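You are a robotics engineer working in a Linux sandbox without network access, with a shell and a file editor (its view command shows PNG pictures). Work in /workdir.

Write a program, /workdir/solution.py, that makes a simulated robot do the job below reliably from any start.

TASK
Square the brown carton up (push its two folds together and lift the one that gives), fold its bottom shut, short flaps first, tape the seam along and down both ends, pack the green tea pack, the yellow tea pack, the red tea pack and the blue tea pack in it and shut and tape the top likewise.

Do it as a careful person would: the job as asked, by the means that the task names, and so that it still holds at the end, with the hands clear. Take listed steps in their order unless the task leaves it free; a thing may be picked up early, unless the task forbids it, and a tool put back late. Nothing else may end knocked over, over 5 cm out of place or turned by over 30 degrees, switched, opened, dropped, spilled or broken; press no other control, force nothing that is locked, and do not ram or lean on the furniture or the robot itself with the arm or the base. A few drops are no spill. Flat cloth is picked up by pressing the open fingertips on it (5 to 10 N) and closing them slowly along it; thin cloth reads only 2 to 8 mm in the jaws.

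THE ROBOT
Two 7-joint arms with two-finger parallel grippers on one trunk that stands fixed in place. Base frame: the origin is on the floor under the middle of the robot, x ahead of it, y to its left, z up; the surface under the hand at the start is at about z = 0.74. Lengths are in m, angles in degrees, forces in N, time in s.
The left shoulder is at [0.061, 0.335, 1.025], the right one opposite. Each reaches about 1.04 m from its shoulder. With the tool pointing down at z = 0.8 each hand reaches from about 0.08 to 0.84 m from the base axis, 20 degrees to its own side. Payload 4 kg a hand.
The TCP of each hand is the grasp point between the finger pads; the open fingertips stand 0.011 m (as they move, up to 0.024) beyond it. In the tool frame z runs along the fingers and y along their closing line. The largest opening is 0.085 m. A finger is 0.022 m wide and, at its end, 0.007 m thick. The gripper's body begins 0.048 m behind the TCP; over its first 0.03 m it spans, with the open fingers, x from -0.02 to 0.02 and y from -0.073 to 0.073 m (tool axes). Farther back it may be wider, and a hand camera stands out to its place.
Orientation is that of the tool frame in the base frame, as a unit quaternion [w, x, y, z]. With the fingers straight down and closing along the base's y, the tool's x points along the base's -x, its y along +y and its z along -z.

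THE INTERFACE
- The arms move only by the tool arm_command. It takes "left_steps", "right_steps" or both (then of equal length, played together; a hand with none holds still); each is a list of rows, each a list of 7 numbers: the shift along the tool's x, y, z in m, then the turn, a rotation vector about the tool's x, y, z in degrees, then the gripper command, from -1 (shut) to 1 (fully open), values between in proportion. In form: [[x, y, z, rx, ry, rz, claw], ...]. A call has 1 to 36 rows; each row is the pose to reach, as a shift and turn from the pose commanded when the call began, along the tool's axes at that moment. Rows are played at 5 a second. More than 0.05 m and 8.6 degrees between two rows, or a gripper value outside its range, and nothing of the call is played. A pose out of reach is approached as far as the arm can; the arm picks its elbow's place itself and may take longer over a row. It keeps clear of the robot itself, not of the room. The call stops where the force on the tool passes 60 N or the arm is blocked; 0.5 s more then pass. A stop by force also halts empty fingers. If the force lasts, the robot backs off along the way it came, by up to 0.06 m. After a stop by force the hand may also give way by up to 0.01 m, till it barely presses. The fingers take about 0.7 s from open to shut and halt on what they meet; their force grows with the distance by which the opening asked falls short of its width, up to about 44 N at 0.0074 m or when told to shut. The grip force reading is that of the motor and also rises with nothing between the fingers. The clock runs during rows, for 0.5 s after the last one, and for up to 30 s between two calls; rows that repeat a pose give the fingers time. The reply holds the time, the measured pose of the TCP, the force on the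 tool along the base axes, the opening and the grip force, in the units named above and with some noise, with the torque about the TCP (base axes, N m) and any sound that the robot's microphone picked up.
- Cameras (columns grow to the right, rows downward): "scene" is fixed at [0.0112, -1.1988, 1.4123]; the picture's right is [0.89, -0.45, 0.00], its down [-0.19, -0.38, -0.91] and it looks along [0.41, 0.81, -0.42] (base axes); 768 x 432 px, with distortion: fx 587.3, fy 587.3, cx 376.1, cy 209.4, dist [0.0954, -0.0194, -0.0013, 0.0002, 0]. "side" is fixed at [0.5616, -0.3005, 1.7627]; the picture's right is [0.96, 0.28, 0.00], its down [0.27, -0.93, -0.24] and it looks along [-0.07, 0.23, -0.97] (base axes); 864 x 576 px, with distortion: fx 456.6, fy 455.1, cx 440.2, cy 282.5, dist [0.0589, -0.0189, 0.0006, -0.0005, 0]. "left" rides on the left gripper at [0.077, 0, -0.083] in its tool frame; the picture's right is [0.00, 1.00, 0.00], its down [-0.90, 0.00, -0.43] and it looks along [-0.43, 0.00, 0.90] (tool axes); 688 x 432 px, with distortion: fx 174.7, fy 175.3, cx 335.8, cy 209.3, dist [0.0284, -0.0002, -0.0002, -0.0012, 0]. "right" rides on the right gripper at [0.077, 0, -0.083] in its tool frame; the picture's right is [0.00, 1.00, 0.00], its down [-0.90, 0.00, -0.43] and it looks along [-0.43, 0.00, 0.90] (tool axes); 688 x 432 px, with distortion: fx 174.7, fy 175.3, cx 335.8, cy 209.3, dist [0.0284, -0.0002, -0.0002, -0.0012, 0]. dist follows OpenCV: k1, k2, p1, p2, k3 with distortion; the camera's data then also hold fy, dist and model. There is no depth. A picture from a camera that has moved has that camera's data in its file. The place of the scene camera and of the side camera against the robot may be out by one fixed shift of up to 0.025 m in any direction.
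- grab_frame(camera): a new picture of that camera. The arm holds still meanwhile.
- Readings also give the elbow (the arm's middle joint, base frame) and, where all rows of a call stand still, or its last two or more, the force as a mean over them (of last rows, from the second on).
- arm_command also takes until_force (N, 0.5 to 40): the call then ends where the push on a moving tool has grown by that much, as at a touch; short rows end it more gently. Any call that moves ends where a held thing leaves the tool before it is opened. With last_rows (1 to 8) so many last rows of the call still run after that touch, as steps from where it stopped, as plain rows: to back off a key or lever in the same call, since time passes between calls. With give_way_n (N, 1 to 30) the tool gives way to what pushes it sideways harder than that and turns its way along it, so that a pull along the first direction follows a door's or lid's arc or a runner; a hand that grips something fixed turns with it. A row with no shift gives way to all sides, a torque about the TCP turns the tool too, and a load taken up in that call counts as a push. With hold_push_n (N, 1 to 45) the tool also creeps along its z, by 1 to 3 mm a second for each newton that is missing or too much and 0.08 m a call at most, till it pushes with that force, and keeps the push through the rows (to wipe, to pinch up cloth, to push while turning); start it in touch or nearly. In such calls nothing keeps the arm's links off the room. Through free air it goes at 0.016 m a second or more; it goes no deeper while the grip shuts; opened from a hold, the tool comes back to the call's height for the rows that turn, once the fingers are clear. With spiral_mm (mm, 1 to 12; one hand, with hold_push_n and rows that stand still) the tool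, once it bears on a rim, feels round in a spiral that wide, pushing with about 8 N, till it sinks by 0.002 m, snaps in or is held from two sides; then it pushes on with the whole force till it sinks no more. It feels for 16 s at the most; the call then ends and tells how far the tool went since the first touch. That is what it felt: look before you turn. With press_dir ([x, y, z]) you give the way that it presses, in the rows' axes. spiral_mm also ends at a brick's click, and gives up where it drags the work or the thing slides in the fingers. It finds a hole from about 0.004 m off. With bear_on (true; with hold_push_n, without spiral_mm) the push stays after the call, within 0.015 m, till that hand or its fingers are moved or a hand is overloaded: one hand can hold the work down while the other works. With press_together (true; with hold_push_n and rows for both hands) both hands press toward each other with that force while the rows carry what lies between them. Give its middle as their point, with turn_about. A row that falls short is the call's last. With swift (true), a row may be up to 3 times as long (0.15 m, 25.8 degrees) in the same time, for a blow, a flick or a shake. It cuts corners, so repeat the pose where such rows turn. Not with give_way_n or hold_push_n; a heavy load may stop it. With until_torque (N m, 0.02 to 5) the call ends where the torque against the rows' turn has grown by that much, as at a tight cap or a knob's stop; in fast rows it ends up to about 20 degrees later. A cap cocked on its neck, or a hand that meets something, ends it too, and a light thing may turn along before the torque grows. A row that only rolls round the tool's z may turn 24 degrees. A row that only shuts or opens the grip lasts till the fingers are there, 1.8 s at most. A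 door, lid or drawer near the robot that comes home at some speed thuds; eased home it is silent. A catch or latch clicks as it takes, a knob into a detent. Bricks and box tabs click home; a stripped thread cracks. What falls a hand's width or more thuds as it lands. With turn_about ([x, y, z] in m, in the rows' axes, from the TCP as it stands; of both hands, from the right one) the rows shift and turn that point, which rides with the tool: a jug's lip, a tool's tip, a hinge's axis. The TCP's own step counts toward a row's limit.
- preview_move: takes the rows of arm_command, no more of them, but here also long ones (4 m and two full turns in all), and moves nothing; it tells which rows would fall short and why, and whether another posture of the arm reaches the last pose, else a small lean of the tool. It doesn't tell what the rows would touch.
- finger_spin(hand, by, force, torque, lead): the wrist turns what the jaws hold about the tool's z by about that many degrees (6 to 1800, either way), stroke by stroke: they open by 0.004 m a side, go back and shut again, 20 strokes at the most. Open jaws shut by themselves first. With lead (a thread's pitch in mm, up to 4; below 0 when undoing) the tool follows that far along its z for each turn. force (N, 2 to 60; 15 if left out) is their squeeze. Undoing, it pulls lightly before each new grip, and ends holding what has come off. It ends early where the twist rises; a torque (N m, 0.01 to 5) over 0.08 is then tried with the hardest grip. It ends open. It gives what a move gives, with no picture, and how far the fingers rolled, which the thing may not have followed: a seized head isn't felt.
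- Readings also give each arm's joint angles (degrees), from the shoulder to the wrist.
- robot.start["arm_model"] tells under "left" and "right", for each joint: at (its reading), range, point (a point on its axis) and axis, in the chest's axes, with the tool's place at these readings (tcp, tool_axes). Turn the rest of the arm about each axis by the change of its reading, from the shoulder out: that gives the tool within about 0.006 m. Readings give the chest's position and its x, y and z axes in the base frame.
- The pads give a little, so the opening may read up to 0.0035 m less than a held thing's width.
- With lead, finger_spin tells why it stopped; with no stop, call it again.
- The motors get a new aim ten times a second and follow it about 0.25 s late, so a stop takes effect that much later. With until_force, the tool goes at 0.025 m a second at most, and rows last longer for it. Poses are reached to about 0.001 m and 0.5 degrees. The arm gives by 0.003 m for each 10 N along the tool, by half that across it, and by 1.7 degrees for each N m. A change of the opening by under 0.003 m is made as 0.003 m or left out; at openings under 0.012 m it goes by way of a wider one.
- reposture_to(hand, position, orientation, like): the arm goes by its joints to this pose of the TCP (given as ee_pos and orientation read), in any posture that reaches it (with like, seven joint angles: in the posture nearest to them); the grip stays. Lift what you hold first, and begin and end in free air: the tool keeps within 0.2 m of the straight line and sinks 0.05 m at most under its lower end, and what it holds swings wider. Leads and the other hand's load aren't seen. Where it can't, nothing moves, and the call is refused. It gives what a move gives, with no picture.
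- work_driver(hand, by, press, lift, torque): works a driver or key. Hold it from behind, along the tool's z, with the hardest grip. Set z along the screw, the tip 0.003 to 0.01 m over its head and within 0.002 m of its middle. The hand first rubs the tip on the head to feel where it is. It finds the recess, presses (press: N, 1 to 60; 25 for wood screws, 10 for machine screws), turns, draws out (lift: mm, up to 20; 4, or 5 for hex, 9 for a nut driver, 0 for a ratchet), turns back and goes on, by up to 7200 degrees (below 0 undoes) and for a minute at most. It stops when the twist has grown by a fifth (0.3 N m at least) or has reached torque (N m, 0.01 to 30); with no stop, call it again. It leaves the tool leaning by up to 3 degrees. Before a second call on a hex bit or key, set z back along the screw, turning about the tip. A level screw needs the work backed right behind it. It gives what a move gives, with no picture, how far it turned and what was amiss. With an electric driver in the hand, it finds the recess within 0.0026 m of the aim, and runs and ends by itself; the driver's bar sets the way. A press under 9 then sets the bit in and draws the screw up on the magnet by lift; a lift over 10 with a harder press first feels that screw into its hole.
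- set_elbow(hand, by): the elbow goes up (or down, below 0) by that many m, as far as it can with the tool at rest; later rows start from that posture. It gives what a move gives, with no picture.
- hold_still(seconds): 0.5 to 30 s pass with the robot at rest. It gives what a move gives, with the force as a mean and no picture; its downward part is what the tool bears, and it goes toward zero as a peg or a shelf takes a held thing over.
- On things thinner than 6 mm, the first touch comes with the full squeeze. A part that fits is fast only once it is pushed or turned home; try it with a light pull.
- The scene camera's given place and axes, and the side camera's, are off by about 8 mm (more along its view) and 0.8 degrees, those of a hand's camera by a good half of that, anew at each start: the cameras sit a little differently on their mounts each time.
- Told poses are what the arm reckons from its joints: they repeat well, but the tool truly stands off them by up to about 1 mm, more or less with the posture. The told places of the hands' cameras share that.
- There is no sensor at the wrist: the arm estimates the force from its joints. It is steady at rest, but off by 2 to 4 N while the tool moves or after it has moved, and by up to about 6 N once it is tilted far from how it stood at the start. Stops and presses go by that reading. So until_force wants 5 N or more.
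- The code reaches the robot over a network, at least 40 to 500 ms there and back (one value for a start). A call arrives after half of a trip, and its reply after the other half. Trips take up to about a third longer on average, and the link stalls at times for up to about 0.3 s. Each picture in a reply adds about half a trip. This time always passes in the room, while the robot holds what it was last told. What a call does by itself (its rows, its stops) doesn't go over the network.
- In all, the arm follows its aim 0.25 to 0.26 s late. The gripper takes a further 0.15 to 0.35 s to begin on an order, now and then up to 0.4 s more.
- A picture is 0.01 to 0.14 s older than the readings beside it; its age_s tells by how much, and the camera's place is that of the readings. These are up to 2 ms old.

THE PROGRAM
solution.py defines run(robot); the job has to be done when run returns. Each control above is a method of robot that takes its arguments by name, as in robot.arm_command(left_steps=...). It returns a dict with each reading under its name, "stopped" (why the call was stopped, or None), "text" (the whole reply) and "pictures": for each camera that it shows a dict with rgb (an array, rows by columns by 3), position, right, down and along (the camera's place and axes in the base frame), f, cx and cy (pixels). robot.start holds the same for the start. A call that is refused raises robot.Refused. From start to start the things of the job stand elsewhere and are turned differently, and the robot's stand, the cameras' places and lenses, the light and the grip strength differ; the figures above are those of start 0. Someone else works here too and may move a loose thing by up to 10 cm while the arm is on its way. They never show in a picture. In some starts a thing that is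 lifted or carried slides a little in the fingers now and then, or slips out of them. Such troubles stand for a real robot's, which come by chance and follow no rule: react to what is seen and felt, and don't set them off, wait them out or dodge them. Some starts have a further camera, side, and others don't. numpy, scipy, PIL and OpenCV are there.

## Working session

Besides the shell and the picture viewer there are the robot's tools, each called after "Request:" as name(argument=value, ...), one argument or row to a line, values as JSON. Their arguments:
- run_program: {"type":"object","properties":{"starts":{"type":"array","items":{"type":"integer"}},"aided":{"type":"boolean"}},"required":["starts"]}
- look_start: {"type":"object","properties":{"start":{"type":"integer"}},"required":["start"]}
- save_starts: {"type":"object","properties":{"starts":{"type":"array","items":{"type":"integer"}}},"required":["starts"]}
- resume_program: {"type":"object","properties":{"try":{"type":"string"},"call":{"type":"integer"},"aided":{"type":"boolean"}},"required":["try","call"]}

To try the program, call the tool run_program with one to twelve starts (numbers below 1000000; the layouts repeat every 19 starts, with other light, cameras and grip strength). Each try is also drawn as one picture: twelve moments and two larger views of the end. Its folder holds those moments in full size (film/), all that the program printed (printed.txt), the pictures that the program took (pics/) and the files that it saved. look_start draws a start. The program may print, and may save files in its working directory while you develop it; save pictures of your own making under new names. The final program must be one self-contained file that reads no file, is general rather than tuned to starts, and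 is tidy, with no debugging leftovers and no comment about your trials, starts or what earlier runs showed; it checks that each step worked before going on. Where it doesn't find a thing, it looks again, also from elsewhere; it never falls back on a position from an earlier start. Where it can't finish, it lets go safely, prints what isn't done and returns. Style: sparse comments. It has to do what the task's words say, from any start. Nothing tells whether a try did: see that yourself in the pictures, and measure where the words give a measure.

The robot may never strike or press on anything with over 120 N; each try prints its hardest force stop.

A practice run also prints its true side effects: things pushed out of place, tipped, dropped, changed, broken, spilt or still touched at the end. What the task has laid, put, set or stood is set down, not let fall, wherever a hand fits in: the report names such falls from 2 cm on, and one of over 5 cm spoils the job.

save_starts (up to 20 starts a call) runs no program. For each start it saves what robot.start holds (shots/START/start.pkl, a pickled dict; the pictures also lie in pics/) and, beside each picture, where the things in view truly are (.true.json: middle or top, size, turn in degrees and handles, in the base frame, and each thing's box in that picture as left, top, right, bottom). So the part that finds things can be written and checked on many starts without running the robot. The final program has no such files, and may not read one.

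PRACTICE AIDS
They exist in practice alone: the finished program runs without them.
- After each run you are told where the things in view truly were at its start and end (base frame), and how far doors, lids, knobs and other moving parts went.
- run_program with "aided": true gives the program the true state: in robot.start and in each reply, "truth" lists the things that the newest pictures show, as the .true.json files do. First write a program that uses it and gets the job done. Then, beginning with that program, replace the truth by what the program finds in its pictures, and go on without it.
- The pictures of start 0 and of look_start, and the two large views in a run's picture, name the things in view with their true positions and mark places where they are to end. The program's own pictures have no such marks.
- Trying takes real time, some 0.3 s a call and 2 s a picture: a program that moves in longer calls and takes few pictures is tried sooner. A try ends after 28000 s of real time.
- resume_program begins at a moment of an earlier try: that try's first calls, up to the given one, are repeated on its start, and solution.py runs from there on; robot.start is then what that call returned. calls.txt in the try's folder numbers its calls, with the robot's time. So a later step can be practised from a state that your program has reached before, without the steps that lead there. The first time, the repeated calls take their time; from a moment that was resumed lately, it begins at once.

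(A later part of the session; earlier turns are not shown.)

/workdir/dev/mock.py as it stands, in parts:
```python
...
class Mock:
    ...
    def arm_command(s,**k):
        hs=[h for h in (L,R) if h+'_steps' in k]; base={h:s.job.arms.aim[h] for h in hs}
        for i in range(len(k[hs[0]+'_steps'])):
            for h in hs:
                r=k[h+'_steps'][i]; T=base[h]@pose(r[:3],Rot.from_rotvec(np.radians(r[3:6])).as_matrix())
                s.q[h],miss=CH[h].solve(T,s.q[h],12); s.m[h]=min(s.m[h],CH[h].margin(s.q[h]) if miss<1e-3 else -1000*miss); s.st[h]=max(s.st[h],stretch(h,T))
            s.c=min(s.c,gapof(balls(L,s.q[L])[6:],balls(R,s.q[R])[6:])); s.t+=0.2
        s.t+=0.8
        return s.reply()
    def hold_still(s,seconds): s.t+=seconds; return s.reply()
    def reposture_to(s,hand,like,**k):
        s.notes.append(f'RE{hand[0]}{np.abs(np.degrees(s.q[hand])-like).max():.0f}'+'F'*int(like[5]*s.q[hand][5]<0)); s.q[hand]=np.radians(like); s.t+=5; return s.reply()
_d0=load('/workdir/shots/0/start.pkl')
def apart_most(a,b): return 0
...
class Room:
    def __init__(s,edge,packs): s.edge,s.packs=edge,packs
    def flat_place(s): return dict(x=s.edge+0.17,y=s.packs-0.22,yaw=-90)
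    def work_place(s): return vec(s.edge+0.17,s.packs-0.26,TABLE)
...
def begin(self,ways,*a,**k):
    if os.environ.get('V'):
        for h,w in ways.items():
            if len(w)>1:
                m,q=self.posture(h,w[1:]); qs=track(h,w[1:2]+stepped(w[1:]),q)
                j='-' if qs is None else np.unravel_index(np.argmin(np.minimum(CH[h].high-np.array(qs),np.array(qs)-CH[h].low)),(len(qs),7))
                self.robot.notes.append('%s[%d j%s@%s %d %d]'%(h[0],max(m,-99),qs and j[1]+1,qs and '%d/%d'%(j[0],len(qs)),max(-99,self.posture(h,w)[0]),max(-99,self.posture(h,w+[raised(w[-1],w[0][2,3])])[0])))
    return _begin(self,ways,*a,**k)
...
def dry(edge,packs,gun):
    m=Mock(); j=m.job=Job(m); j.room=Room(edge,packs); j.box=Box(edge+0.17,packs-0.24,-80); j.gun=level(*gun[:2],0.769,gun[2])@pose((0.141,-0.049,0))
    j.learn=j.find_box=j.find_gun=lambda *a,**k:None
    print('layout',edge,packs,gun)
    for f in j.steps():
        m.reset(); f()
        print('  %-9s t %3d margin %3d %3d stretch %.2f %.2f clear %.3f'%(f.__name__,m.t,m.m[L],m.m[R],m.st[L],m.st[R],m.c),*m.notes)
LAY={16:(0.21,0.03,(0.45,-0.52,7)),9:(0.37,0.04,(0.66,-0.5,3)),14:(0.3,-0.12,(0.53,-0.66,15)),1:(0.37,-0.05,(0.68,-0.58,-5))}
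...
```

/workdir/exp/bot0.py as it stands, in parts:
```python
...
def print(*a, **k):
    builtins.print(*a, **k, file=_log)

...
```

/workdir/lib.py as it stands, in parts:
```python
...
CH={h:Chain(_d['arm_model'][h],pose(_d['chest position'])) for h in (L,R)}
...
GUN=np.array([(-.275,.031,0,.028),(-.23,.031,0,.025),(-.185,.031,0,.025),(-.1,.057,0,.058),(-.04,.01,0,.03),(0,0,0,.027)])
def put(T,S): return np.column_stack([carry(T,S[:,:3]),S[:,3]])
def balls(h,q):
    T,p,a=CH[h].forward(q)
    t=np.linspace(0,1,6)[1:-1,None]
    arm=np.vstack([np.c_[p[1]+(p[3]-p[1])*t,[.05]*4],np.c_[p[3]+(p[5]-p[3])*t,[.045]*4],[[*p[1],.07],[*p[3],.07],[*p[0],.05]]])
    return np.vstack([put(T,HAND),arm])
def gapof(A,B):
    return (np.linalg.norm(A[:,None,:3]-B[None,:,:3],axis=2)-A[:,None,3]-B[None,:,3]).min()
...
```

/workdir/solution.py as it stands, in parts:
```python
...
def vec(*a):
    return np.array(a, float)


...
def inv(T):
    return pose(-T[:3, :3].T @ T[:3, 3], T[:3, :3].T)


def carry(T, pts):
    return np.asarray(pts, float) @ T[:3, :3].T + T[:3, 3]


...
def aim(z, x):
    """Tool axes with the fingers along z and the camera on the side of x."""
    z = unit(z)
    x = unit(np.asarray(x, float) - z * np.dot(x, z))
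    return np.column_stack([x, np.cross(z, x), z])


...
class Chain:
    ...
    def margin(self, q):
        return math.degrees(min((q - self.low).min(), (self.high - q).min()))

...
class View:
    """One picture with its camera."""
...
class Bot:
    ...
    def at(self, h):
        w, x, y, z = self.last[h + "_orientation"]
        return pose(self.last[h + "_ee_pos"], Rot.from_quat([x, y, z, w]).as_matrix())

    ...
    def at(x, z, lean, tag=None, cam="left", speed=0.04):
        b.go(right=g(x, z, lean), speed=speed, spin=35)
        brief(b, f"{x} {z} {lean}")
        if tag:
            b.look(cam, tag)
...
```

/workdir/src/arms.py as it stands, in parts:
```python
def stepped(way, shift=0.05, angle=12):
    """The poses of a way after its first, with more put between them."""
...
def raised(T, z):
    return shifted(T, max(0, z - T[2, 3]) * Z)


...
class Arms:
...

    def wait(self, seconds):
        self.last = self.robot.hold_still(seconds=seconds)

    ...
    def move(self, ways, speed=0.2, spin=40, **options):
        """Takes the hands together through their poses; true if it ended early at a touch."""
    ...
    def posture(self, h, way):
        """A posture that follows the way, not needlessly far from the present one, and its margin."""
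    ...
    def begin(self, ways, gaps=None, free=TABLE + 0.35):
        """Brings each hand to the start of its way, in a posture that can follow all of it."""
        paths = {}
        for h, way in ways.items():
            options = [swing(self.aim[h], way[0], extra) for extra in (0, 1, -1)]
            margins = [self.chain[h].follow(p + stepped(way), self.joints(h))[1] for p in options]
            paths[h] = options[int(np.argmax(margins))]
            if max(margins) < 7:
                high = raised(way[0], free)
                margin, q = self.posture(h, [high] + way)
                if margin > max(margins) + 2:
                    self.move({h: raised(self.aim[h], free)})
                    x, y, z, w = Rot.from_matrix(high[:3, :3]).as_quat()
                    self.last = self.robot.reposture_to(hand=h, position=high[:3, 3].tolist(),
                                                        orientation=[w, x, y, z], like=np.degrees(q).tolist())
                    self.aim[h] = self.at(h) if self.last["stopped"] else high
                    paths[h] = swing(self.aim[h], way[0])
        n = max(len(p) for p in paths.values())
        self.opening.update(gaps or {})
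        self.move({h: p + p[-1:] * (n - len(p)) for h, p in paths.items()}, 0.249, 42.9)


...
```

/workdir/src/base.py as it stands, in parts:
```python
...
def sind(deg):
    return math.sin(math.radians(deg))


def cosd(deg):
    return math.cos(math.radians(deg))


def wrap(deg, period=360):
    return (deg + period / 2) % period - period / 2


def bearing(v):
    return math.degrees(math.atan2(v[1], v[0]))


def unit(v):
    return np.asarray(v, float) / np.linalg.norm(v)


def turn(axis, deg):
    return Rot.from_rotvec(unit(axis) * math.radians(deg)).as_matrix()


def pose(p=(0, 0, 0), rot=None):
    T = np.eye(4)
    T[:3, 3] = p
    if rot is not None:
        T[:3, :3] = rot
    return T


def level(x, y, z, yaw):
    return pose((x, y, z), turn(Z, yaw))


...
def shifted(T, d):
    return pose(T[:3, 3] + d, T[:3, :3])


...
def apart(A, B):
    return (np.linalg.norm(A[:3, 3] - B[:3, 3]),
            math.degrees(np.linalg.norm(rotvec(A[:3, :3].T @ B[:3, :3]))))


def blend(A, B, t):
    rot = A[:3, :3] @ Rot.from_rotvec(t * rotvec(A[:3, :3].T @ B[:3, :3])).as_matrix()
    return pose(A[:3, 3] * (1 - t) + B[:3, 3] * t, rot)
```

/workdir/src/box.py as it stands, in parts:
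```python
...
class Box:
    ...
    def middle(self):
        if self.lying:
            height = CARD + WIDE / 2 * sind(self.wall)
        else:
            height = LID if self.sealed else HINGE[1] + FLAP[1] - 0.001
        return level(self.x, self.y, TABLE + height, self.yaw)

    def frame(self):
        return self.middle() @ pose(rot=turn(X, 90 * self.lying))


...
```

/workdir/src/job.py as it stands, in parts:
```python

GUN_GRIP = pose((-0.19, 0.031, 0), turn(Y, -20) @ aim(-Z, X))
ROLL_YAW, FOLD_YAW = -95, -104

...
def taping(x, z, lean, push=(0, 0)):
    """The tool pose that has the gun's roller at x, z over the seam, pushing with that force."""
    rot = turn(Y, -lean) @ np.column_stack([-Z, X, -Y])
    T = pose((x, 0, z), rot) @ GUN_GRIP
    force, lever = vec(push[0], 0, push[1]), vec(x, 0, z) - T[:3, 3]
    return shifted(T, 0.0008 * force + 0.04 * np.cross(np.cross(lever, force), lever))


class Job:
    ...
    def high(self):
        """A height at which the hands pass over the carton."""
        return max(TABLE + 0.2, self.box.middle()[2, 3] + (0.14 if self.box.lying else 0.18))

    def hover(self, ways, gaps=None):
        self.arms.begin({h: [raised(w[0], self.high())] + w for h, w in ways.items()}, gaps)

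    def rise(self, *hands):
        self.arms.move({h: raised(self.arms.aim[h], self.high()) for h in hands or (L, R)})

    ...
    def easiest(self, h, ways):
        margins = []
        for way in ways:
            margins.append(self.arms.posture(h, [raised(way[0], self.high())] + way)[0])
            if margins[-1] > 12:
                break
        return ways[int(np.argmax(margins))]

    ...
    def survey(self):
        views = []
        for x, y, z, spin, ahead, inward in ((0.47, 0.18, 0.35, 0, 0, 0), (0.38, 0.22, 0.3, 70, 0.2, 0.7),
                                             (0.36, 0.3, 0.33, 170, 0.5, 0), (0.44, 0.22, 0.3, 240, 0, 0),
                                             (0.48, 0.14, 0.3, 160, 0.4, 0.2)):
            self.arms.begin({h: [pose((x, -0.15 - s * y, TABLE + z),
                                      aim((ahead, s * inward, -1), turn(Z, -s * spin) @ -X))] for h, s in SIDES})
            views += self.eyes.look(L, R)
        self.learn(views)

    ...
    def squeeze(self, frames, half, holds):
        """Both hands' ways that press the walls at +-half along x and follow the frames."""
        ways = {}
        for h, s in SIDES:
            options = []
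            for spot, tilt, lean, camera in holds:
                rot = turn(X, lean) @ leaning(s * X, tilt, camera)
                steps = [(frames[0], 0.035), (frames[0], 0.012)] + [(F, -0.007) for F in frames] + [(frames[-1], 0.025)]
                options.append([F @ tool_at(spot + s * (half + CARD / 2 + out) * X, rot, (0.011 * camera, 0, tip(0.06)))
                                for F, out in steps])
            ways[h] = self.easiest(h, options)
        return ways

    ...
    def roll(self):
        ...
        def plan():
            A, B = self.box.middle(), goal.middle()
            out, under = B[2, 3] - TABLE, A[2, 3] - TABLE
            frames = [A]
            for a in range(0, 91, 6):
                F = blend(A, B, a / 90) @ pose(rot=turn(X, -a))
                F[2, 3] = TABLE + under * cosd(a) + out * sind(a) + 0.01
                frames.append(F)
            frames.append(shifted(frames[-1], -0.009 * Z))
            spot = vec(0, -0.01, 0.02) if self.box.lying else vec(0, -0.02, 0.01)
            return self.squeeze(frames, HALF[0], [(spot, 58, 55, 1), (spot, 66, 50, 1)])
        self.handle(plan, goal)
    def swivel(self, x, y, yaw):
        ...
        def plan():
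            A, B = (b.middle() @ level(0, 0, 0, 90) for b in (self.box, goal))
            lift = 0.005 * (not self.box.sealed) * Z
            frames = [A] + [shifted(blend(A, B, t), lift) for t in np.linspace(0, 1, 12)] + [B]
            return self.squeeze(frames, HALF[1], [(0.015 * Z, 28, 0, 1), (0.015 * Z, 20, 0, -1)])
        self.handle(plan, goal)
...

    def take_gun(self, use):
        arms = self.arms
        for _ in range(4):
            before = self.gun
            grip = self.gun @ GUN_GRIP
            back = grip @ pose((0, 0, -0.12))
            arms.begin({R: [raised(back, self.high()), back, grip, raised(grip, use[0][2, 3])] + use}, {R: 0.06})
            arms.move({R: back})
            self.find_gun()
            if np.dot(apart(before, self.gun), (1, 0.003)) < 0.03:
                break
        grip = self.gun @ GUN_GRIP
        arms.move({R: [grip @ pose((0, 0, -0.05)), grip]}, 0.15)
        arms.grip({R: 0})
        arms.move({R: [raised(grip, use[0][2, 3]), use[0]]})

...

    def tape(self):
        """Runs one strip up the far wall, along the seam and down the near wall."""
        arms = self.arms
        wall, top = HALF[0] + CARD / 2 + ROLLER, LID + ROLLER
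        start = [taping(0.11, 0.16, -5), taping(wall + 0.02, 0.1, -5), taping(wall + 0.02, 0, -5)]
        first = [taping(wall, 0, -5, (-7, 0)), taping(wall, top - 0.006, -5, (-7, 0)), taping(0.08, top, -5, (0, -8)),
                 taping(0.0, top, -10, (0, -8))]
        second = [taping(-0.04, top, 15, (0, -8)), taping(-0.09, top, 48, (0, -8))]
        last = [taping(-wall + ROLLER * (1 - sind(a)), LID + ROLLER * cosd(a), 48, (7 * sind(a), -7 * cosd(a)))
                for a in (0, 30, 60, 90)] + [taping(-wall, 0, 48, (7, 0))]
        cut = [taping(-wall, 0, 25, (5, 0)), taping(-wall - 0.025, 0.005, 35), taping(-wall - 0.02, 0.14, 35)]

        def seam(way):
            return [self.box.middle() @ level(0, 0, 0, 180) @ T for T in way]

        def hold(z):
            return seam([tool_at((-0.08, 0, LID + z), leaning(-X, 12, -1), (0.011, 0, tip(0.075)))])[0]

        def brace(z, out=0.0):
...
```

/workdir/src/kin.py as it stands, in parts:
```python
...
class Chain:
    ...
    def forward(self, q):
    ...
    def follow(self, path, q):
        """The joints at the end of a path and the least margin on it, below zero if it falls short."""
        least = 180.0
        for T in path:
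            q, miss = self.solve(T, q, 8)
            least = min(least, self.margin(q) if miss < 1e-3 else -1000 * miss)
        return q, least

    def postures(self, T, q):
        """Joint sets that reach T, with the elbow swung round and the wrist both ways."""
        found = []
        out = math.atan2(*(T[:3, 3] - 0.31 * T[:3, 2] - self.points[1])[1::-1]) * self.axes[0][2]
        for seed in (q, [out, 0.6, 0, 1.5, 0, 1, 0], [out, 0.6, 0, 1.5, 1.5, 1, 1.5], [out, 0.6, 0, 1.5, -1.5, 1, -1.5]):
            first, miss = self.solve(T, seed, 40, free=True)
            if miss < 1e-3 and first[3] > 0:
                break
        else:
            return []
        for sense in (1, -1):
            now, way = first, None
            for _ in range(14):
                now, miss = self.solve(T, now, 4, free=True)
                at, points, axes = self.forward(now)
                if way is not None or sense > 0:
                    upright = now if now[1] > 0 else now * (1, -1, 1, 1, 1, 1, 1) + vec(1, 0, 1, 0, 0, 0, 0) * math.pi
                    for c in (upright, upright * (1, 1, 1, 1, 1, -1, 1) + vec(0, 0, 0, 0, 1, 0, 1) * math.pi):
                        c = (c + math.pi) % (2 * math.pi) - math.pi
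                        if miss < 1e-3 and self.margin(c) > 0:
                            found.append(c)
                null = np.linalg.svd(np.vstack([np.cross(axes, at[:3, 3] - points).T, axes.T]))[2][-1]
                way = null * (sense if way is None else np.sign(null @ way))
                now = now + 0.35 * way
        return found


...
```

```bash
cd /workdir && python3 - <<'EOF'
s=open('src/kin.py').read()
s=s.replace('''    def postures(self''','''    def eased(self, T):
        """T with the hand leant toward the shoulder as far as an easy reach needs."""
        shoulder = self.points[1]
        upper, fore = (np.linalg.norm(self.points[i + 2] - self.points[i]) for i in (1, 3))
        for _ in range(10):
            out = T[:3, 3] - 0.31 * T[:3, 2] - shoulder
            far = np.linalg.norm(out)
            bend = math.degrees(math.acos(np.clip((far ** 2 + fore ** 2 - upper ** 2) / (2 * far * fore), -1, 1)))
            if far < 0.7 and unit(turn(np.cross(Z, out), bend) @ out) @ T[:3, 2] > cosd(103):
                break
            T = pose(T[:3, 3], turn(np.cross(T[:3, 2], T[:3, 3] - shoulder), 5) @ T[:3, :3])
        return T

    def postures(self''')
open('src/kin.py','w').write(s)
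s=open('src/arms.py').read()
s=s.replace('''    def wait(self''','''    def above(self, h, T, z):
        return self.chain[h].eased(raised(T, z))

    def wait(self''')
s=s.replace("high = raised(way[0], free)","high = self.above(h, way[0], free)").replace("self.move({h: raised(self.aim[h], free)})","self.move({h: self.above(h, self.aim[h], free)})")
open('src/arms.py','w').write(s)
s=open('src/job.py').read()
s=s.replace("[raised(w[0], self.high())] + w for","self.framed(h, w) for").replace("{h: raised(self.arms.aim[h], self.high()) for","{h: self.arms.above(h, self.arms.aim[h], self.high()) for")
s=s.replace("[raised(way[0], self.high())] + way)[0])","self.framed(h, way))[0])")
s=s.replace('''    def hover(self''','''    def framed(self, h, way):
        """The way with a pose over its start and one over its end."""
        return [self.arms.above(h, way[0], self.high()), *way, self.arms.above(h, way[-1], self.high())]

    def hover(self''')
s=s.replace("turn(Y, -20) @ aim(-Z, X))\nROLL_YAW, FOLD_YAW = -95, -104","turn(Y, -13) @ aim(-Z, X))\nWORK_YAW = -98").replace("ROLL_YAW","WORK_YAW").replace("FOLD_YAW","WORK_YAW")
s=s.replace("in holds:","in holds[h]:").replace("[(spot, 58, 55, 1), (spot, 66, 50, 1)])","dict.fromkeys((L, R), [(spot, 58, 50, 1), (spot, 66, 50, 1)]))")
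s=s.replace("[(0.015 * Z, 28, 0, 1), (0.015 * Z, 20, 0, -1)])","{L: [(0.015 * Z, 28, -10, 1)], R: [(0.015 * Z, 15, 5, -1)]})")
s=s.replace("start = [taping(0.11, 0.16, -5), taping(wall + 0.02, 0.1, -5), taping(wall + 0.02, 0, -5)]",
 "start = [shifted(taping(0, 0.07, 0), -0.17 * Y), shifted(taping(wall + 0.02, 0.01, 0), -0.11 * Y), taping(wall + 0.02, 0, -2)]")
s=s.replace("taping(wall, 0, -5, (-7, 0)), taping(wall, top - 0.006, -5, (-7, 0)), taping(0.08, top, -5,","taping(wall, 0, -2, (-7, 0)), taping(wall, top - 0.006, -2, (-7, 0)), taping(0.08, top, -2,")
s=s.replace("taping(-wall - 0.025, 0.005, 35), taping(-wall - 0.02, 0.14, 35)]","taping(-wall - 0.02, 0.005, 28),\n               shifted(taping(-wall - 0.02, 0.02, 28), -0.13 * Y), start[0]]")
s=s.replace("(0.44, 0.22, 0.3, 240, 0, 0)","(0.44, 0.22, 0.3, 225, 0, 0)").replace("(0.38, 0.22, 0.3, 70, 0.2, 0.7)","(0.45, 0.22, 0.3, 80, 0.1, 0.6)").replace("(0.36, 0.3, 0.33, 170, 0.5, 0)","(0.48, 0.3, 0.35, 170, 0.45, 0)")
open('src/job.py','w').write(s)
s=open('dev/mock.py').read()
a=s.index("    def flat_place"); b=s.index("_begin=")
s=s[:a]+'''    def flat_place(s): return dict(x=max(0.41,s.edge+0.14),y=s.packs-0.22,yaw=-93)
    def work_place(s): return vec(max(0.43,s.edge+0.12),s.packs-0.25,TABLE)
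    def tape_place(s):
        x,y=max(s.edge+0.13,0.39),min(s.packs-0.15,-0.2)
        return x,y,bearing((x-0.057,y+0.335))+np.interp(math.hypot(x-.057,y+.335),(.33,.52),(9,-10))-180
'''+s[b:]
open('dev/mock.py','w').write(s)
EOF
export V=1; (./py dev/mock.py 16 14 > tmp/o1.txt 2>&1 &  ./py dev/mock.py 9 1 > tmp/o2.txt 2>&1; wait); cat tmp/o1.txt tmp/o2.txt | grep -v -E "survey|lay_out|open_up|square" | sed 's/stretch//; s/margin//; s/clear//'
```

```text
layout 0.21 0.03 (0.45, -0.52, 7)
  roll      t  89    0  16  0.59 0.54  0.211 l[2 j4@0/23 0 0] r[15 j7@0/23 16 16] REl176
  fold      t 119   28  37  0.57 0.57  0.072 l[28 j4@4/16 28 28] r[40 j4@1/10 40 40]
  to_tape   t 136   29  16  0.57 0.65  0.081 l[29 j4@16/21 29 29] r[32 j4@15/21 17 17] REl143
  tape      t 207    9 -92  0.69 0.70  0.047 l[20 j6@2/17 20 20] r[-91 jNone@None -91 -91] REr78
  to_roll   t 219   27  14  0.56 0.65  0.081 l[27 j4@0/21 27 27] r[18 j6@20/21 18 18]
  roll      t 244   12  12  0.59 0.65  0.124 l[13 j4@0/26 12 12] r[12 j4@3/26 12 12] REl138F REr162
  roll      t 258   12  14  0.59 0.55  0.268 l[16 j4@0/25 14 14] r[14 j4@3/25 13 13]
  fold      t 287    8  34  0.56 0.53  0.072 l[26 j4@4/16 26 26] r[34 j4@0/10 34 34]
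  to_tape   t 305   25  28  0.56 0.62  0.081 l[23 j4@16/21 25 25] r[28 j4@14/21 28 28] REl121
  tape      t 375    9 -12  0.68 0.69  0.049 l[15 j4@11/17 13 13] r[-11 jNone@None -11 -11] REr92
layout 0.3 -0.12 (0.53, -0.66, 15)
  roll      t  82    9  10  0.65 0.64  0.202 l[31 j4@0/23 29 29] r[10 j7@0/23 10 10]
  fold      t 118   33  33  0.66 0.56  0.072 l[42 j4@4/16 42 42] r[39 j4@2/10 39 39] REl73
  to_tape   t 137   21  13  0.69 0.66  0.007 l[29 j6@0/21 21 21] r[35 j4@15/21 14 14] REl145
  tape      t 209    8 -253  0.73 0.74  0.057 l[17 j6@1/16 17 17] r[-99 jNone@None -99 -99] REr92
  to_roll   t 224   21  11  0.69 0.65  0.024 l[21 j6@20/21 21 21] r[16 j6@20/21 16 16]
  roll      t 249   21   9  0.69 0.66  0.025 l[27 j4@0/26 25 25] r[13 j6@20/26 13 13] REl179F REr155
  roll      t 263   27  13  0.65 0.64  0.245 l[29 j4@0/25 29 29] r[13 j6@20/25 13 13]
  fold      t 292   26  30  0.64 0.56  0.072 l[34 j4@4/16 34 34] r[33 j4@2/10 33 33]
  to_tape   t 312   23  25  0.68 0.63  -0.013 l[31 j6@0/21 25 25] r[30 j4@14/21 26 26] REl140
  tape      t 383   15 -219  0.71 0.72  0.062 l[24 j6@1/16 24 24] r[-99 jNone@None -99 -99] REr101
layout 0.37 0.04 (0.66, -0.5, 3)
  roll      t  87   16  15  0.65 0.64  0.268 l[19 j4@0/23 17 17] r[19 j7@0/23 16 16] REr131
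  fold      t 117   16  35  0.62 0.62  0.072 l[37 j4@4/16 37 37] r[37 j6@9/10 37 37]
  to_tape   t 132   16  15  0.58 0.69  0.081 l[41 j6@20/21 40 40] r[31 j6@0/21 16 16]
  tape      t 203   17 -174  0.70 0.76  0.062 l[28 j6@1/16 26 26] r[-99 jNone@None -99 -99] REr77
  to_roll   t 218   15  11  0.58 0.68  0.081 l[42 j6@20/21 38 38] r[16 j6@20/21 17 17]
  roll      t 242   21  11  0.63 0.68  0.136 l[22 j4@0/26 22 22] r[17 j4@3/26 18 18] REl103F REr158
  roll      t 256   24  16  0.64 0.59  0.268 l[24 j6@24/25 23 23] r[19 j7@0/25 17 17]
  fold      t 286   36  33  0.62 0.59  0.072 l[36 j4@4/16 36 36] r[44 j4@0/10 46 46]
  to_tape   t 306   31  19  0.61 0.68  0.081 l[13 j4@8/21 41 41] r[40 j6@0/21 19 19] REl161F
  tape      t 377   16 -133  0.69 0.73  0.054 l[32 j6@1/16 28 28] r[-99 jNone@None -99 -99] REr77
layout 0.37 -0.05 (0.68, -0.58, -5)
  roll      t  82   15   9  0.67 0.64  0.268 l[29 j4@0/23 27 27] r[13 j6@20/23 15 15]
  fold      t 112   13  36  0.65 0.61  0.072 l[41 j6@15/16 40 40] r[38 j6@9/10 38 38]
  to_tape   t 127   13  14  0.64 0.68  0.058 l[38 j6@20/21 31 31] r[30 j6@0/21 15 15]
  tape      t 193   17 -180  0.70 0.77  0.062 l[27 j6@1/16 26 26] r[-99 jNone@None -99 -99]
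  to_roll   t 208   12  10  0.64 0.68  0.081 l[31 j6@20/21 33 33] r[16 j6@20/21 16 16]
  roll      t 229   17   9  0.66 0.68  0.088 l[29 j4@0/26 28 28] r[18 j6@20/26 20 20] REr160
  roll      t 243   30  18  0.67 0.64  0.268 l[31 j4@0/25 28 28] r[18 j6@20/25 19 19]
  fold      t 272   35  32  0.65 0.58  0.072 l[35 j6@15/16 35 35] r[44 j4@2/10 44 44]
  to_tape   t 292   29  18  0.64 0.68  0.043 l[37 j6@0/21 36 36] r[39 j6@0/21 18 18] REl165F
  tape      t 363   16 -155  0.69 0.74  0.054 l[34 j6@1/16 28 28] r[-99 jNone@None -99 -99] REr70
```

```bash
cd /workdir && python3 - <<'EOF'
s=open('src/job.py').read()
s=s.replace("start = [shifted(taping(0, 0.07, 0), -0.17 * Y), shifted(taping(wall + 0.02, 0.01, 0), -0.11 * Y), taping(wall + 0.02, 0, -2)]",
 "start = [shifted(taping(0.03, 0.09, 10), -0.12 * Y), taping(0.09, 0.085, 10), taping(wall + 0.015, 0.075, 8),\n                 taping(wall + 0.012, 0, -2)]")
s=s.replace("shifted(taping(-wall - 0.02, 0.02, 28), -0.13 * Y), start[0]]","shifted(taping(-wall - 0.02, 0.09, 20), -0.06 * Y), start[0]]")
open('src/job.py','w').write(s)
EOF
cat > tmp/t7.py <<'EOF'
exec(open('dev/mock.py').read().split("if __name__")[0])
class Stop(Exception): pass
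def tg(self,use):
    grip=self.gun@GUN_GRIP; back=grip@pose((0,0,-0.12))
    way=[raised(back,self.high()),back,grip,raised(grip,use[0][2,3])]+use
    print([int(max(-99,self.arms.posture(R,[T,T])[0])) for T in way])
    print('use',self.arms.posture(R,use)[0].round(),np.degrees(self.arms.posture(R,use)[1]).round(),'all',round(self.arms.posture(R,way)[0]),np.degrees(self.arms.posture(R,way)[1]).round())
    raise Stop
Job.take_gun=tg
for k in LAY:
  for sealed in (False,True):
    edge,packs,gun=LAY[k]
    m=Mock(); j=m.job=Job(m); j.room=Room(edge,packs); j.box=Box(*j.room.tape_place(),lying=False,sealed=sealed); j.gun=level(*gun[:2],0.769,gun[2])@pose((0.141,-0.049,0))
    j.learn=j.find_box=j.find_gun=lambda *a,**k:None
    try: j.tape()
    except Stop: pass
EOF
V= ./py tmp/t7.py
```

```text
[41, 23, 20, 35, 14, 32, 30, 27, 29, 28, 29, 30, 39, 21, 21, 23, 23, 23, 20, 27, 25, 24, 14]Traceback (most recent call last):
  File "/workdir/tmp/t7.py", line 15, in <module>
    try: j.tape()
         ~~~~~~^^
  File "job", line 291, in tape
  File "/workdir/tmp/t7.py", line 7, in tg
    print('use',self.arms.posture(R,use)[0].round(),np.degrees(self.arms.posture(R,use)[1]).round(),'all',round(self.arms.posture(R,way)[0]),np.degrees(self.arms.posture(R,way)[1]).round())
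                ^^^^^^^^^^^^^^^^^^^^^^^^^^^^^^^^^
AttributeError: 'float' object has no attribute 'round'
```

```bash
cd /workdir && sed -i 's/self.arms.posture(R,use)\[0\].round()/round(self.arms.posture(R,use)[0])/' tmp/t7.py && V= ./py tmp/t7.py
```

```text
[41, 23, 20, 35, 14, 32, 30, 27, 29, 28, 29, 30, 39, 21, 21, 23, 23, 23, 20, 27, 25, 24, 14]
use 13 [-51.  66. -79.  64. -13. 104. -78.] all -33 [-101.   41. -102.  102.   39.   75.    1.]
[32, 23, 20, 48, 17, 36, 33, 30, 33, 30, 31, 32, 38, 19, 19, 19, 19, 19, 19, 25, 22, 23, 17]
use 17 [-51.  71. -77.  69.  -8. 100. -72.] all 5 [-100.   35.  -87.  111.   36.   58.    7.]
[49, 53, 53, 28, 20, 36, 30, 25, 30, 27, 30, 34, 48, 18, 17, 17, 17, 17, 15, 28, 22, 39, 20]
use 17 [-49.  62. -64.  58. -24.  99. -73.] all -162 [-59.  53. -90.  73.  58.  88. -14.]
[60, 53, 53, 41, 25, 40, 34, 28, 32, 30, 33, 36, 44, 15, 14, 14, 15, 15, 15, 26, 20, 37, 25]
use 16 [-47.  61. -49.  63. -30.  98. -60.] all -16 [-50.  37. -47.  82.  27.  60.   4.]
[42, 57, 54, 22, 14, 33, 29, 27, 29, 28, 29, 31, 39, 22, 21, 21, 21, 21, 19, 28, 24, 26, 14]
use 14 [-62.  67. -80.  63. -12. 103. -79.] all -251 [ -80.   65. -109.   70.   68.  102.   16.]
[53, 57, 54, 35, 18, 37, 33, 30, 32, 30, 32, 33, 40, 19, 18, 18, 19, 19, 19, 26, 21, 27, 18]
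use 16 [-61.  66. -64.  68. -17. 101. -65.] all -68 [-82.  47. -67.  79.  36.  71.  33.]
[45, 62, 63, 22, 20, 36, 30, 25, 30, 27, 30, 34, 48, 18, 17, 17, 17, 17, 15, 28, 22, 39, 20]
use 17 [-49.  62. -64.  58. -24.  99. -73.] all -159 [-56.  46. -66.  63.  42.  80.  -4.]
[56, 62, 63, 36, 25, 40, 34, 28, 32, 30, 33, 36, 44, 15, 14, 14, 15, 15, 15, 26, 20, 37, 25]
use 16 [-47.  61. -49.  63. -30.  98. -60.] all -73 [-48.  40. -38.  72.  23.  63.   6.]
```

```bash
cd /workdir && python3 - <<'EOF'
s=open('tmp/t7.py').read()
a=s.index("    way=["); b=s.index("    raise Stop")
s=s[:a]+'''    for z in (0.88,0.96):
        way=[raised(back,0.94),back,grip,raised(grip,z)]+use
        m,q=self.arms.posture(R,way)
        print(z,round(m),np.degrees(q).round(),np.degrees(CH[R].follow(stepped(way[:5]),q)[0]).round(),end=' ')
    print()
'''+s[b:]
open('tmp/t7.py','w').write(s)
EOF
V= ./py tmp/t7.py | tr -d '.' | tr -s ' '
```

```text
088 5 [-96 54 -99 115 57 70 -14] [-50 63 -72 64 -18 105 -73] 096 4 [-96 54 -99 115 57 70 -14] [-49 62 -71 64 -19 106 -72] 
088 11 [-97 45 -91 115 49 61 -5] [-49 64 -62 69 -18 102 -62] 096 9 [-96 54 -99 115 57 70 -14] [-50 68 -70 69 -13 101 -67] 
088 3 [-58 49 -69 85 49 65 -11] [-50 64 -71 58 -18 97 -77] 096 -9 [-55 43 -57 85 38 59 -4] [-49 61 -61 58 -26 100 -72] 
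088 9 [-55 43 -57 85 38 59 -4] [-49 64 -57 63 -24 95 -64] 096 5 [-49 38 -45 85 27 55 4] [-46 60 -47 63 -32 98 -59] 
088 -35 [-84 55 -76 82 48 72 25] [-59 59 -63 63 -24 106 -69] 096 -64 [-84 55 -76 82 48 72 25] [-59 59 -63 63 -24 106 -69] 
088 1 [-82 49 -65 82 37 66 32] [-57 59 -49 68 -27 104 -56] 096 -12 [-82 49 -65 82 37 66 32] [-57 60 -50 68 -26 104 -56] 
088 -6 [-54 46 -50 76 35 61 -2] [-48 60 -58 58 -28 100 -71] 096 -44 [-54 46 -50 76 35 61 -2] [-49 61 -61 58 -26 99 -72] 
088 6 [-54 46 -50 76 35 61 -2] [-49 64 -56 63 -25 96 -64] 096 2 [-54 46 -50 76 35 61 -2] [-49 64 -57 63 -25 96 -64] 
```

```bash
cd /workdir && python3 - <<'EOF'
s=open('tmp/t7.py').read()
a=s.index("    for z in (0.88"); b=s.index("    raise Stop")
s=s[:a]+'''    S=self.box.middle()@level(0,0,0,180)
    for x,y,z,l in ((0.0,-0.14,0.0,10),(-0.05,-0.14,0.02,10),(0.03,-0.13,0.03,25)):
      for t in (None,0.6):
        u=S@shifted(taping(x,z,l),y*Y); lift=raised(grip,0.87)
        via=[] if t is None else [pose((0.38,u[1,3]-0.06,0.96),blend(lift,u,t)[:3,:3])]
        way=[raised(back,0.94),back,grip,lift]+via+[u,S@shifted(taping(0.06,0.08,15),-0.09*Y)]+use[1:-1]+[u]+via+[lift,grip]
        m,q=self.arms.posture(R,way)
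        print('%4d'%m,end=' ')
    print()
'''+s[b:]
open('tmp/t7.py','w').write(s)
EOF
V= ./py tmp/t7.py
```

```text
  10   14    9   12   14   18 
  13   14   13   14   18   21 
  10   15   12   17   16   16 
  14   15   16   15   15   14 
   2   12    2   11    7   17 
   7   15    7   14   12   19 
   7   17    9   17   14   16 
  12   14   14   15   15   15 
```

```bash
cd /workdir && python3 - <<'EOF'
s=open('src/job.py').read()
s=s.replace("[(spot, 58, 50, 1), (spot, 66, 50, 1)]","[(spot, 58, 50, 1), (spot, 66, 50, 1), (spot, 58, 35, 1)]").replace("(0.015 * Z, 28, -10, 1)","(0.015 * Z, 28, -22, 1)")
a=s.index("    def take_gun"); b=s.index("    def tape(self)")
s=s[:a]+'''    def gun_way(self, ready):
        """From where the gun lies to the pose in which it is held ready."""
        grip = self.gun @ GUN_GRIP
        lift = shifted(grip, 0.1 * Z)
        return [grip, lift, pose((0.38, ready[1, 3] - 0.06, TABLE + 0.22), blend(lift, ready, 0.6)[:3, :3]), ready]

    def take_gun(self, use):
        arms = self.arms
        for _ in range(4):
            before, way = self.gun, self.gun_way(use[0])
            back = way[0] @ pose((0, 0, -0.12))
            arms.begin({R: [arms.above(R, back, self.high()), back] + way + use + way[::-1]}, {R: 0.06})
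            arms.move({R: back})
            self.find_gun()
            if np.dot(apart(before, self.gun), (1, 0.003)) < 0.03:
                break
        way = self.gun_way(use[0])
        arms.move({R: [way[0] @ pose((0, 0, -0.05)), way[0]]}, 0.15)
        arms.grip({R: 0})
        arms.move({R: way[1:]})

    def lay_gun(self):
        arms = self.arms
        grip, *way = self.gun_way(arms.aim[R])
        arms.move({R: way[::-1] + [shifted(grip, 0.012 * Z)]})
        arms.move({R: shifted(grip, -0.004 * Z)}, until_force=7)
        arms.grip({R: 0.06})
        arms.move({R: grip @ pose((0, 0, -0.08))})
        self.rise(R)

'''+s[b:]
a=s.index("        start = [shifted"); b=s.index("        first = [taping")
s=s[:a]+'''        start = [shifted(taping(0.03, 0.03, 25), -0.13 * Y), shifted(taping(0.06, 0.08, 15), -0.11 * Y),
                 taping(0.1, 0.085, 10), taping(wall + 0.015, 0.075, 8), taping(wall + 0.012, 0, -2)]
'''+s[b:]
s=s.replace("shifted(taping(-wall - 0.02, 0.09, 20), -0.06 * Y), start[0]]","shifted(taping(-wall - 0.02, 0.03, 25), -0.13 * Y), start[0]]")
open('src/job.py','w').write(s)
s=open('dev/mock.py').read()
s=s.replace("s.t+=0.2\n",'''s.t+=0.2
            if s.job.arms.opening[R]==0:
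                G=put(CH[R].forward(s.q[R])[0]@inv(GUN_GRIP),GUN); s.g=min(s.g,gapof(G,balls(L,s.q[L])))
                s.leaf=min(s.leaf,((s.job.room.edge+0.41-G[:,0])*cosd(26)+(G[:,2]-.74)*sind(26)-G[:,3]+9*(G[:,1]<s.job.room.packs-0.46)).min())
            for h in hs:
                G=balls(h,s.q[h]); s.leaf=min(s.leaf,((s.job.room.edge+0.41-G[:,0])*cosd(26)+(G[:,2]-.74)*sind(26)-G[:,3]).min())
''').replace("s.c=9;","s.c=s.g=s.leaf=9;").replace("m.c),*m.notes","m.c),'gun %.3f leaf %.3f'%(m.g,m.leaf),*m.notes")
open('dev/mock.py','w').write(s)
EOF
export V=; (./py dev/mock.py 16 14 > tmp/o1.txt 2>&1 &  ./py dev/mock.py 9 1 > tmp/o2.txt 2>&1; wait); cat tmp/o1.txt tmp/o2.txt | grep -v -E "lay_out|open_up|square|fold|to_roll" | sed 's/stretch//; s/margin//; s/clear//; s/gun 9.000//'
```

```text
layout 0.21 0.03 (0.45, -0.52, 7)
  survey    t  12   26  19  0.63 0.56  0.201  leaf 0.230
  roll      t  82    2  16  0.61 0.54  0.224  leaf 0.026
  to_tape   t 129   31  16  0.55 0.65  0.091  leaf 0.044 REl222
  tape      t 201   14  14  0.69 0.63  0.055 gun 0.025 leaf 0.058 REl164F REr86
  roll      t 245   12   9  0.57 0.65  0.151  leaf 0.058 REl120F REr167
  roll      t 265   13  14  0.60 0.55  0.268  leaf 0.035 REl127
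  to_tape   t 312   28  28  0.55 0.62  0.091  leaf 0.013 REl217
  tape      t 385    8  16  0.68 0.62  0.049 gun 0.025 leaf 0.028 REl164F REr83
layout 0.3 -0.12 (0.53, -0.66, 15)
  survey    t  12   26  19  0.63 0.56  0.201  leaf 0.311
  roll      t  82    9  10  0.65 0.64  0.202  leaf 0.146
  to_tape   t 137   30  13  0.64 0.66  0.024  leaf 0.124 REl155
  tape      t 206    8  16  0.73 0.64  0.066 gun 0.025 leaf 0.127 REr86
  roll      t 248   26  13  0.66 0.63  0.024  leaf 0.139 REl120F
  roll      t 268   27  13  0.65 0.64  0.245  leaf 0.116 REl136
  to_tape   t 317   11  25  0.64 0.63  0.027  leaf 0.094 REl196
  tape      t 391   13  18  0.71 0.64  0.062 gun 0.025 leaf 0.096 REl179F REr88
layout 0.37 0.04 (0.66, -0.5, 3)
  survey    t  12   26  19  0.63 0.56  0.201  leaf 0.374
  roll      t  87   16  15  0.65 0.64  0.268  leaf 0.155 REr131
  to_tape   t 132    9  15  0.61 0.69  0.091  leaf 0.133
  tape      t 195   15  10  0.70 0.69  0.062 gun 0.025 leaf 0.126
  roll      t 226   22  18  0.63 0.66  0.137  leaf 0.148
  roll      t 246   23  17  0.65 0.59  0.268  leaf 0.125 REl127
  to_tape   t 296   30  19  0.61 0.68  0.091  leaf 0.103 REl245
  tape      t 359   19   9  0.69 0.68  0.054 gun 0.025 leaf 0.096
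layout 0.37 -0.05 (0.68, -0.58, -5)
  survey    t  12   26  19  0.63 0.56  0.201  leaf 0.374
  roll      t  82   15   9  0.67 0.64  0.268  leaf 0.155
  to_tape   t 127    9  14  0.61 0.68  0.086  leaf 0.133
  tape      t 191   15  13  0.70 0.69  0.062 gun 0.025 leaf 0.121
  roll      t 221   21  14  0.66 0.66  0.130  leaf 0.148
  roll      t 235   30  12  0.67 0.64  0.268  leaf 0.125
  to_tape   t 284   30  18  0.63 0.68  0.079  leaf 0.103 REl150F
  tape      t 348   15  15  0.69 0.68  0.054 gun 0.025 leaf 0.096
```

```bash
cd /workdir && cat > src/eyes.py <<'EOF'


class Eyes:
    """The two hand cameras."""

    def __init__(self, robot, arms):
        self.robot, self.arms = robot, arms
        self.mount = {L: np.eye(4), R: np.eye(4)}

    def look(self, *hands):
        views = []
        for h in hands:
            view = View(self.robot.grab_frame(camera=h)["pictures"][h])
            view.hand, view.T = h, view.T @ self.mount[h]
            views.append(view)
        return views
EOF
cat > dev/wrap.py <<'EOF'


# ---------------- development wrapper ----------------
import pickle, base64, builtins, traceback, time, sys
_log = open('log.txt', 'w', buffering=1)
def log(*a, **k):
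    builtins.print(*a, **k, file=_log)
np.set_printoptions(precision=4, suppress=True, linewidth=170)

def true_box(truth, guess):
    t = {x["name"]: x for x in truth}
    walls = [x["now"] if "back" not in k else 180 - x["now"] for k, x in t.items() if k.endswith("wall")]
    if not walls:
        return None
    th = walls[0]
    u, n = vec(cosd(th), sind(th), 0), vec(sind(th), -cosd(th), 0)
    mid = {"front": -0.07 * u - Y * CARD / 2, "back": 0.07 * u + Y * CARD / 2, "left": -0.1 * X - n * CARD / 2, "right": 0.1 * X + n * CARD / 2}
    A, B, ang = [], [], {}
    for k, x in t.items():
        w = k.split()
        if k == "brown carton":
            A.append(mid["front"]); B.append(x["centre"])
        elif k.endswith("wall"):
            A.append(mid[w[2]]); B.append(x["centre"])
        elif k.endswith("flap"):
            A.append(mid[w[2]] + Z * HINGE[w[2] not in (L, R)] * (-1 if w[3] == "top" else 1)); B.append(x["pivot"]); ang[w[2], w[3]] = x["now"]
    A, B = np.array(A), np.array(B)
    if len(A) < 4:
        return None
    rot = Rot.align_vectors(B - B.mean(0), A - A.mean(0))[0].as_matrix()
    T = pose(B.mean(0) - rot @ A.mean(0), rot)
    names = [(s, "top") for s in ("left", "right", "back", "front")] if guess.sealed else [(s, "bottom") for s in ("left", "right", "front", "back")]
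    b = guess.but(x=T[0, 3], y=T[1, 3], yaw=guess.yaw + wrap(bearing(T[:3, 0]) - guess.yaw), wall=180 - th if guess.sealed else th, flaps=tuple(ang.get(k, f) for k, f in zip(names, guess.flaps)))
    b.off = apart(b.frame(), T @ pose(rot=turn(X, 180 * guess.sealed)))
    b.other = [v for k, v in ang.items() if k not in names]
    return b

def say_box(b):
    if b is None:
        return "-"
    s = "%.3f %.3f y%.1f w%.1f f[%s]" % (b.x, b.y, b.yaw, b.wall, " ".join("%.0f" % f for f in b.flaps))
    if hasattr(b, "off"):
        if b.off[0] > 0.002 or b.off[1] > 1.5:
            s += " off %.0fmm %.0fd" % (1000 * b.off[0], b.off[1])
        if any(abs(v - 90 * b.sealed) > 4 for v in b.other):
            s += " other %s" % np.round(b.other)
    return s

class Spy:
    def __init__(self, robot, calls):
        self.robot, self.calls, self.start, self.Refused = robot, calls, dict(robot.start), robot.Refused
        self.truth, self.job, self.shots = [], None, []
    def __getattr__(self, name):
        def call(**k):
            r = getattr(self.robot, name)(**k)
            self.calls += 1
            arms = self.job.arms
            f, where = sys._getframe(1), ""
            while f and not where:
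                if f.f_locals.get("self") is self.job and f.f_code.co_name not in ("hover", "rise"):
                    where = "%s:%d" % (f.f_code.co_name, f.f_lineno - f.f_code.co_firstlineno)
                f = f.f_back
            if name == "grab_frame":
                self.truth += r.get("truth") or []
                p = dict(r["pictures"][k["camera"]], truth=r.get("truth"), cam=k["camera"], step=self.step,
                         joints={h: arms.joints(h) for h in (L, R)}, hands={h: arms.at(h) for h in (L, R)}, gaps={h: arms.gap(h) for h in (L, R)},
                         guess=self.job.box and dataclasses.asdict(self.job.box), gun=self.job.gun, mount=self.job.eyes.mount.get(k["camera"]))
                pickle.dump(p, open("v%03d.pkl" % self.calls, "wb"))
                return r
            s = "%d [%.0f] %s" % (self.calls, r["clock"], where + ("" if name == "arm_command" else " " + name))
            for h in (L, R):
                if h + "_steps" in k or k.get("hand") == h or name == "hold_still":
                    e = ""
                    if h + "_steps" in k:
                        e = 1000 * (np.array(r[h + "_ee_pos"]) - carry(arms.aim[h], k[h + "_steps"][-1][:3]))
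                        e = "e%d,%d,%d " % tuple(e.round()) if np.abs(e).max() > 1.5 else ""
                    s += " %s:%sF%d,%d,%d g%.1f" % (h[0].upper(), e, *np.round(r[h + "_wrist_force"]), 1000 * r[h + "_finger_gap"])
                    m = arms.chain[h].margin(np.radians(r[h + "_joint angles"]))
                    s += " m%d" % m if m < 6 else ""
            if r.get("truth") and self.job.box:
                s += " | " + say_box(true_box(r["truth"], self.job.box))
            for l in r["text"].split("\n"):
                if not l.startswith(("left_", "right_", "chest", "clock", "stops so")) and "allow a turn" not in l and l.strip():
                    s += " >" + l[:130]
            log(s)
            return r
        return call

class TrueRoom:
    def __init__(s, edge, packs): s.edge, s.packs = edge, packs
    def flat_place(s): return dict(x=max(0.41, s.edge + 0.14), y=s.packs - 0.22, yaw=-95)
    def work_place(s): return vec(max(0.43, s.edge + 0.12), s.packs - 0.25, TABLE)
    def tape_place(s):
        x, y = max(s.edge + 0.13, 0.39), min(s.packs - 0.15, -0.2)
        return x, y, bearing((x - 0.057, y + 0.335)) + np.interp(math.hypot(x - .057, y + .335), (.33, .52), (9, -10)) - 180

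def true_gun(truth):
    for t in truth:
        if t["name"].endswith("tape gun"):
            return level(*t["centre"][:2], 0.769, t["yaw"]) @ pose((0.141, -0.049, 0))

class Aided(Job):
    def learn(self, views):
        spy = self.arms.robot
        self.box = true_box(spy.truth, Box(0, 0, -90))
        self.gun = true_gun(spy.truth)
        self.room = TrueRoom(DEV["edge"], min(t["centre"][1] for t in spy.truth if t["name"].endswith("tea pack")) - 0.04)
        log("room", vars(self.room), "gun", self.gun[:3, 3])
    def find_box(self):
        spy = self.arms.robot
        spy.truth = []
        self.eyes.look(L, R)
        self.box = (true_box(spy.truth, self.box) or self.box).but()
    def find_gun(self):
        spy = self.arms.robot
        spy.truth = []
        self.eyes.look(R)
        g = true_gun(spy.truth)
        self.gun = self.gun if g is None else g

def freeze(job):
    d = {k: v for k, v in vars(job).items() if k not in ("arms", "eyes", "box", "room")}
    return dict(d=d, box=job.box and dataclasses.asdict(job.box), room=job.room and (type(job.room).__name__, vars(job.room)),
                aim=job.arms.aim, opening=job.arms.opening, eyes={k: v for k, v in vars(job.eyes).items() if k not in ("arms", "robot")},
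                model=job.arms.robot.start["arm_model"], calls=job.arms.robot.calls)

def run(robot):
    state = pickle.loads(base64.b64decode(DEV["state"])) if DEV.get("state") else None
    spy = Spy(robot, state["calls"] if state else 0)
    if state:
        spy.start["arm_model"] = state["model"]
    job = spy.job = (Aided if DEV.get("aid") else Job)(spy)
    if state:
        vars(job).update(state["d"]); vars(job.eyes).update(state["eyes"])
        job.box, job.arms.aim, job.arms.opening = Box(**state["box"]), state["aim"], state["opening"]
        job.room = object.__new__(globals()[state["room"][0]]); vars(job.room).update(state["room"][1])
    steps = job.steps()
    for i in range(DEV.get("first", 0), min(len(steps), DEV.get("last", 99) + 1)):
        pickle.dump(freeze(job), open("state%02d.pkl" % i, "wb"))
        spy.step = "%d %s" % (i, steps[i].__name__)
        log("==", spy.step, "cpu %.0f" % time.process_time())
        try:
            steps[i]()
        except Exception:
            log(traceback.format_exc()[-900:])
            break
EOF
cat > mk <<'EOF'
#!/usr/bin/env python3
"""./mk [aid=1] [edge=.3] [last=N] [run=NNN first=N]   or   ./mk final"""
import sys,glob,base64,pickle,py_compile,os
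os.chdir('/workdir')
parts=[p for p in ['base','kin','arms','box','cam','eyes','see','room','job'] if os.path.exists(f'src/{p}.py')]
src=''.join(open(f'src/{p}.py').read() for p in parts)
if sys.argv[1:]!=['final']:
    dev={k:(v if k=='run' else eval(v)) for k,v in (a.split('=') for a in sys.argv[1:])}
    if 'run' in dev:
        d=glob.glob(f"runs/{int(dev['run']):03d}_*")[0]; raw=open(f"{d}/state{dev['first']:02d}.pkl",'rb').read()
        dev['state']=base64.b64encode(raw).decode(); print('resume',d,'call',pickle.loads(raw)['calls'])
    src+=open('dev/wrap.py').read()+f'\nDEV = {dev!r}\n'
open('solution.py','w').write(src); py_compile.compile('solution.py',doraise=True)
EOF
cat > lg <<'EOF'
#!/bin/bash
# ./lg [run] [from-pattern] [to-pattern]
cd /workdir; if [ -n "$1" ] && [ "$1" != . ]; then d=$(ls -d runs/$(printf %03d $1)_*); else d=$(ls -d runs/* | sort -V | tail -1); fi; ln -sfn /workdir/$d last; echo $d
sed -n "/${2:-.}/,/${3:-zzzz}/p" $d/log.txt | cut -c1-${W:-190}
EOF
chmod +x mk lg; ./mk aid=1 edge=0.21 last=7
```

```text
(no output)
```

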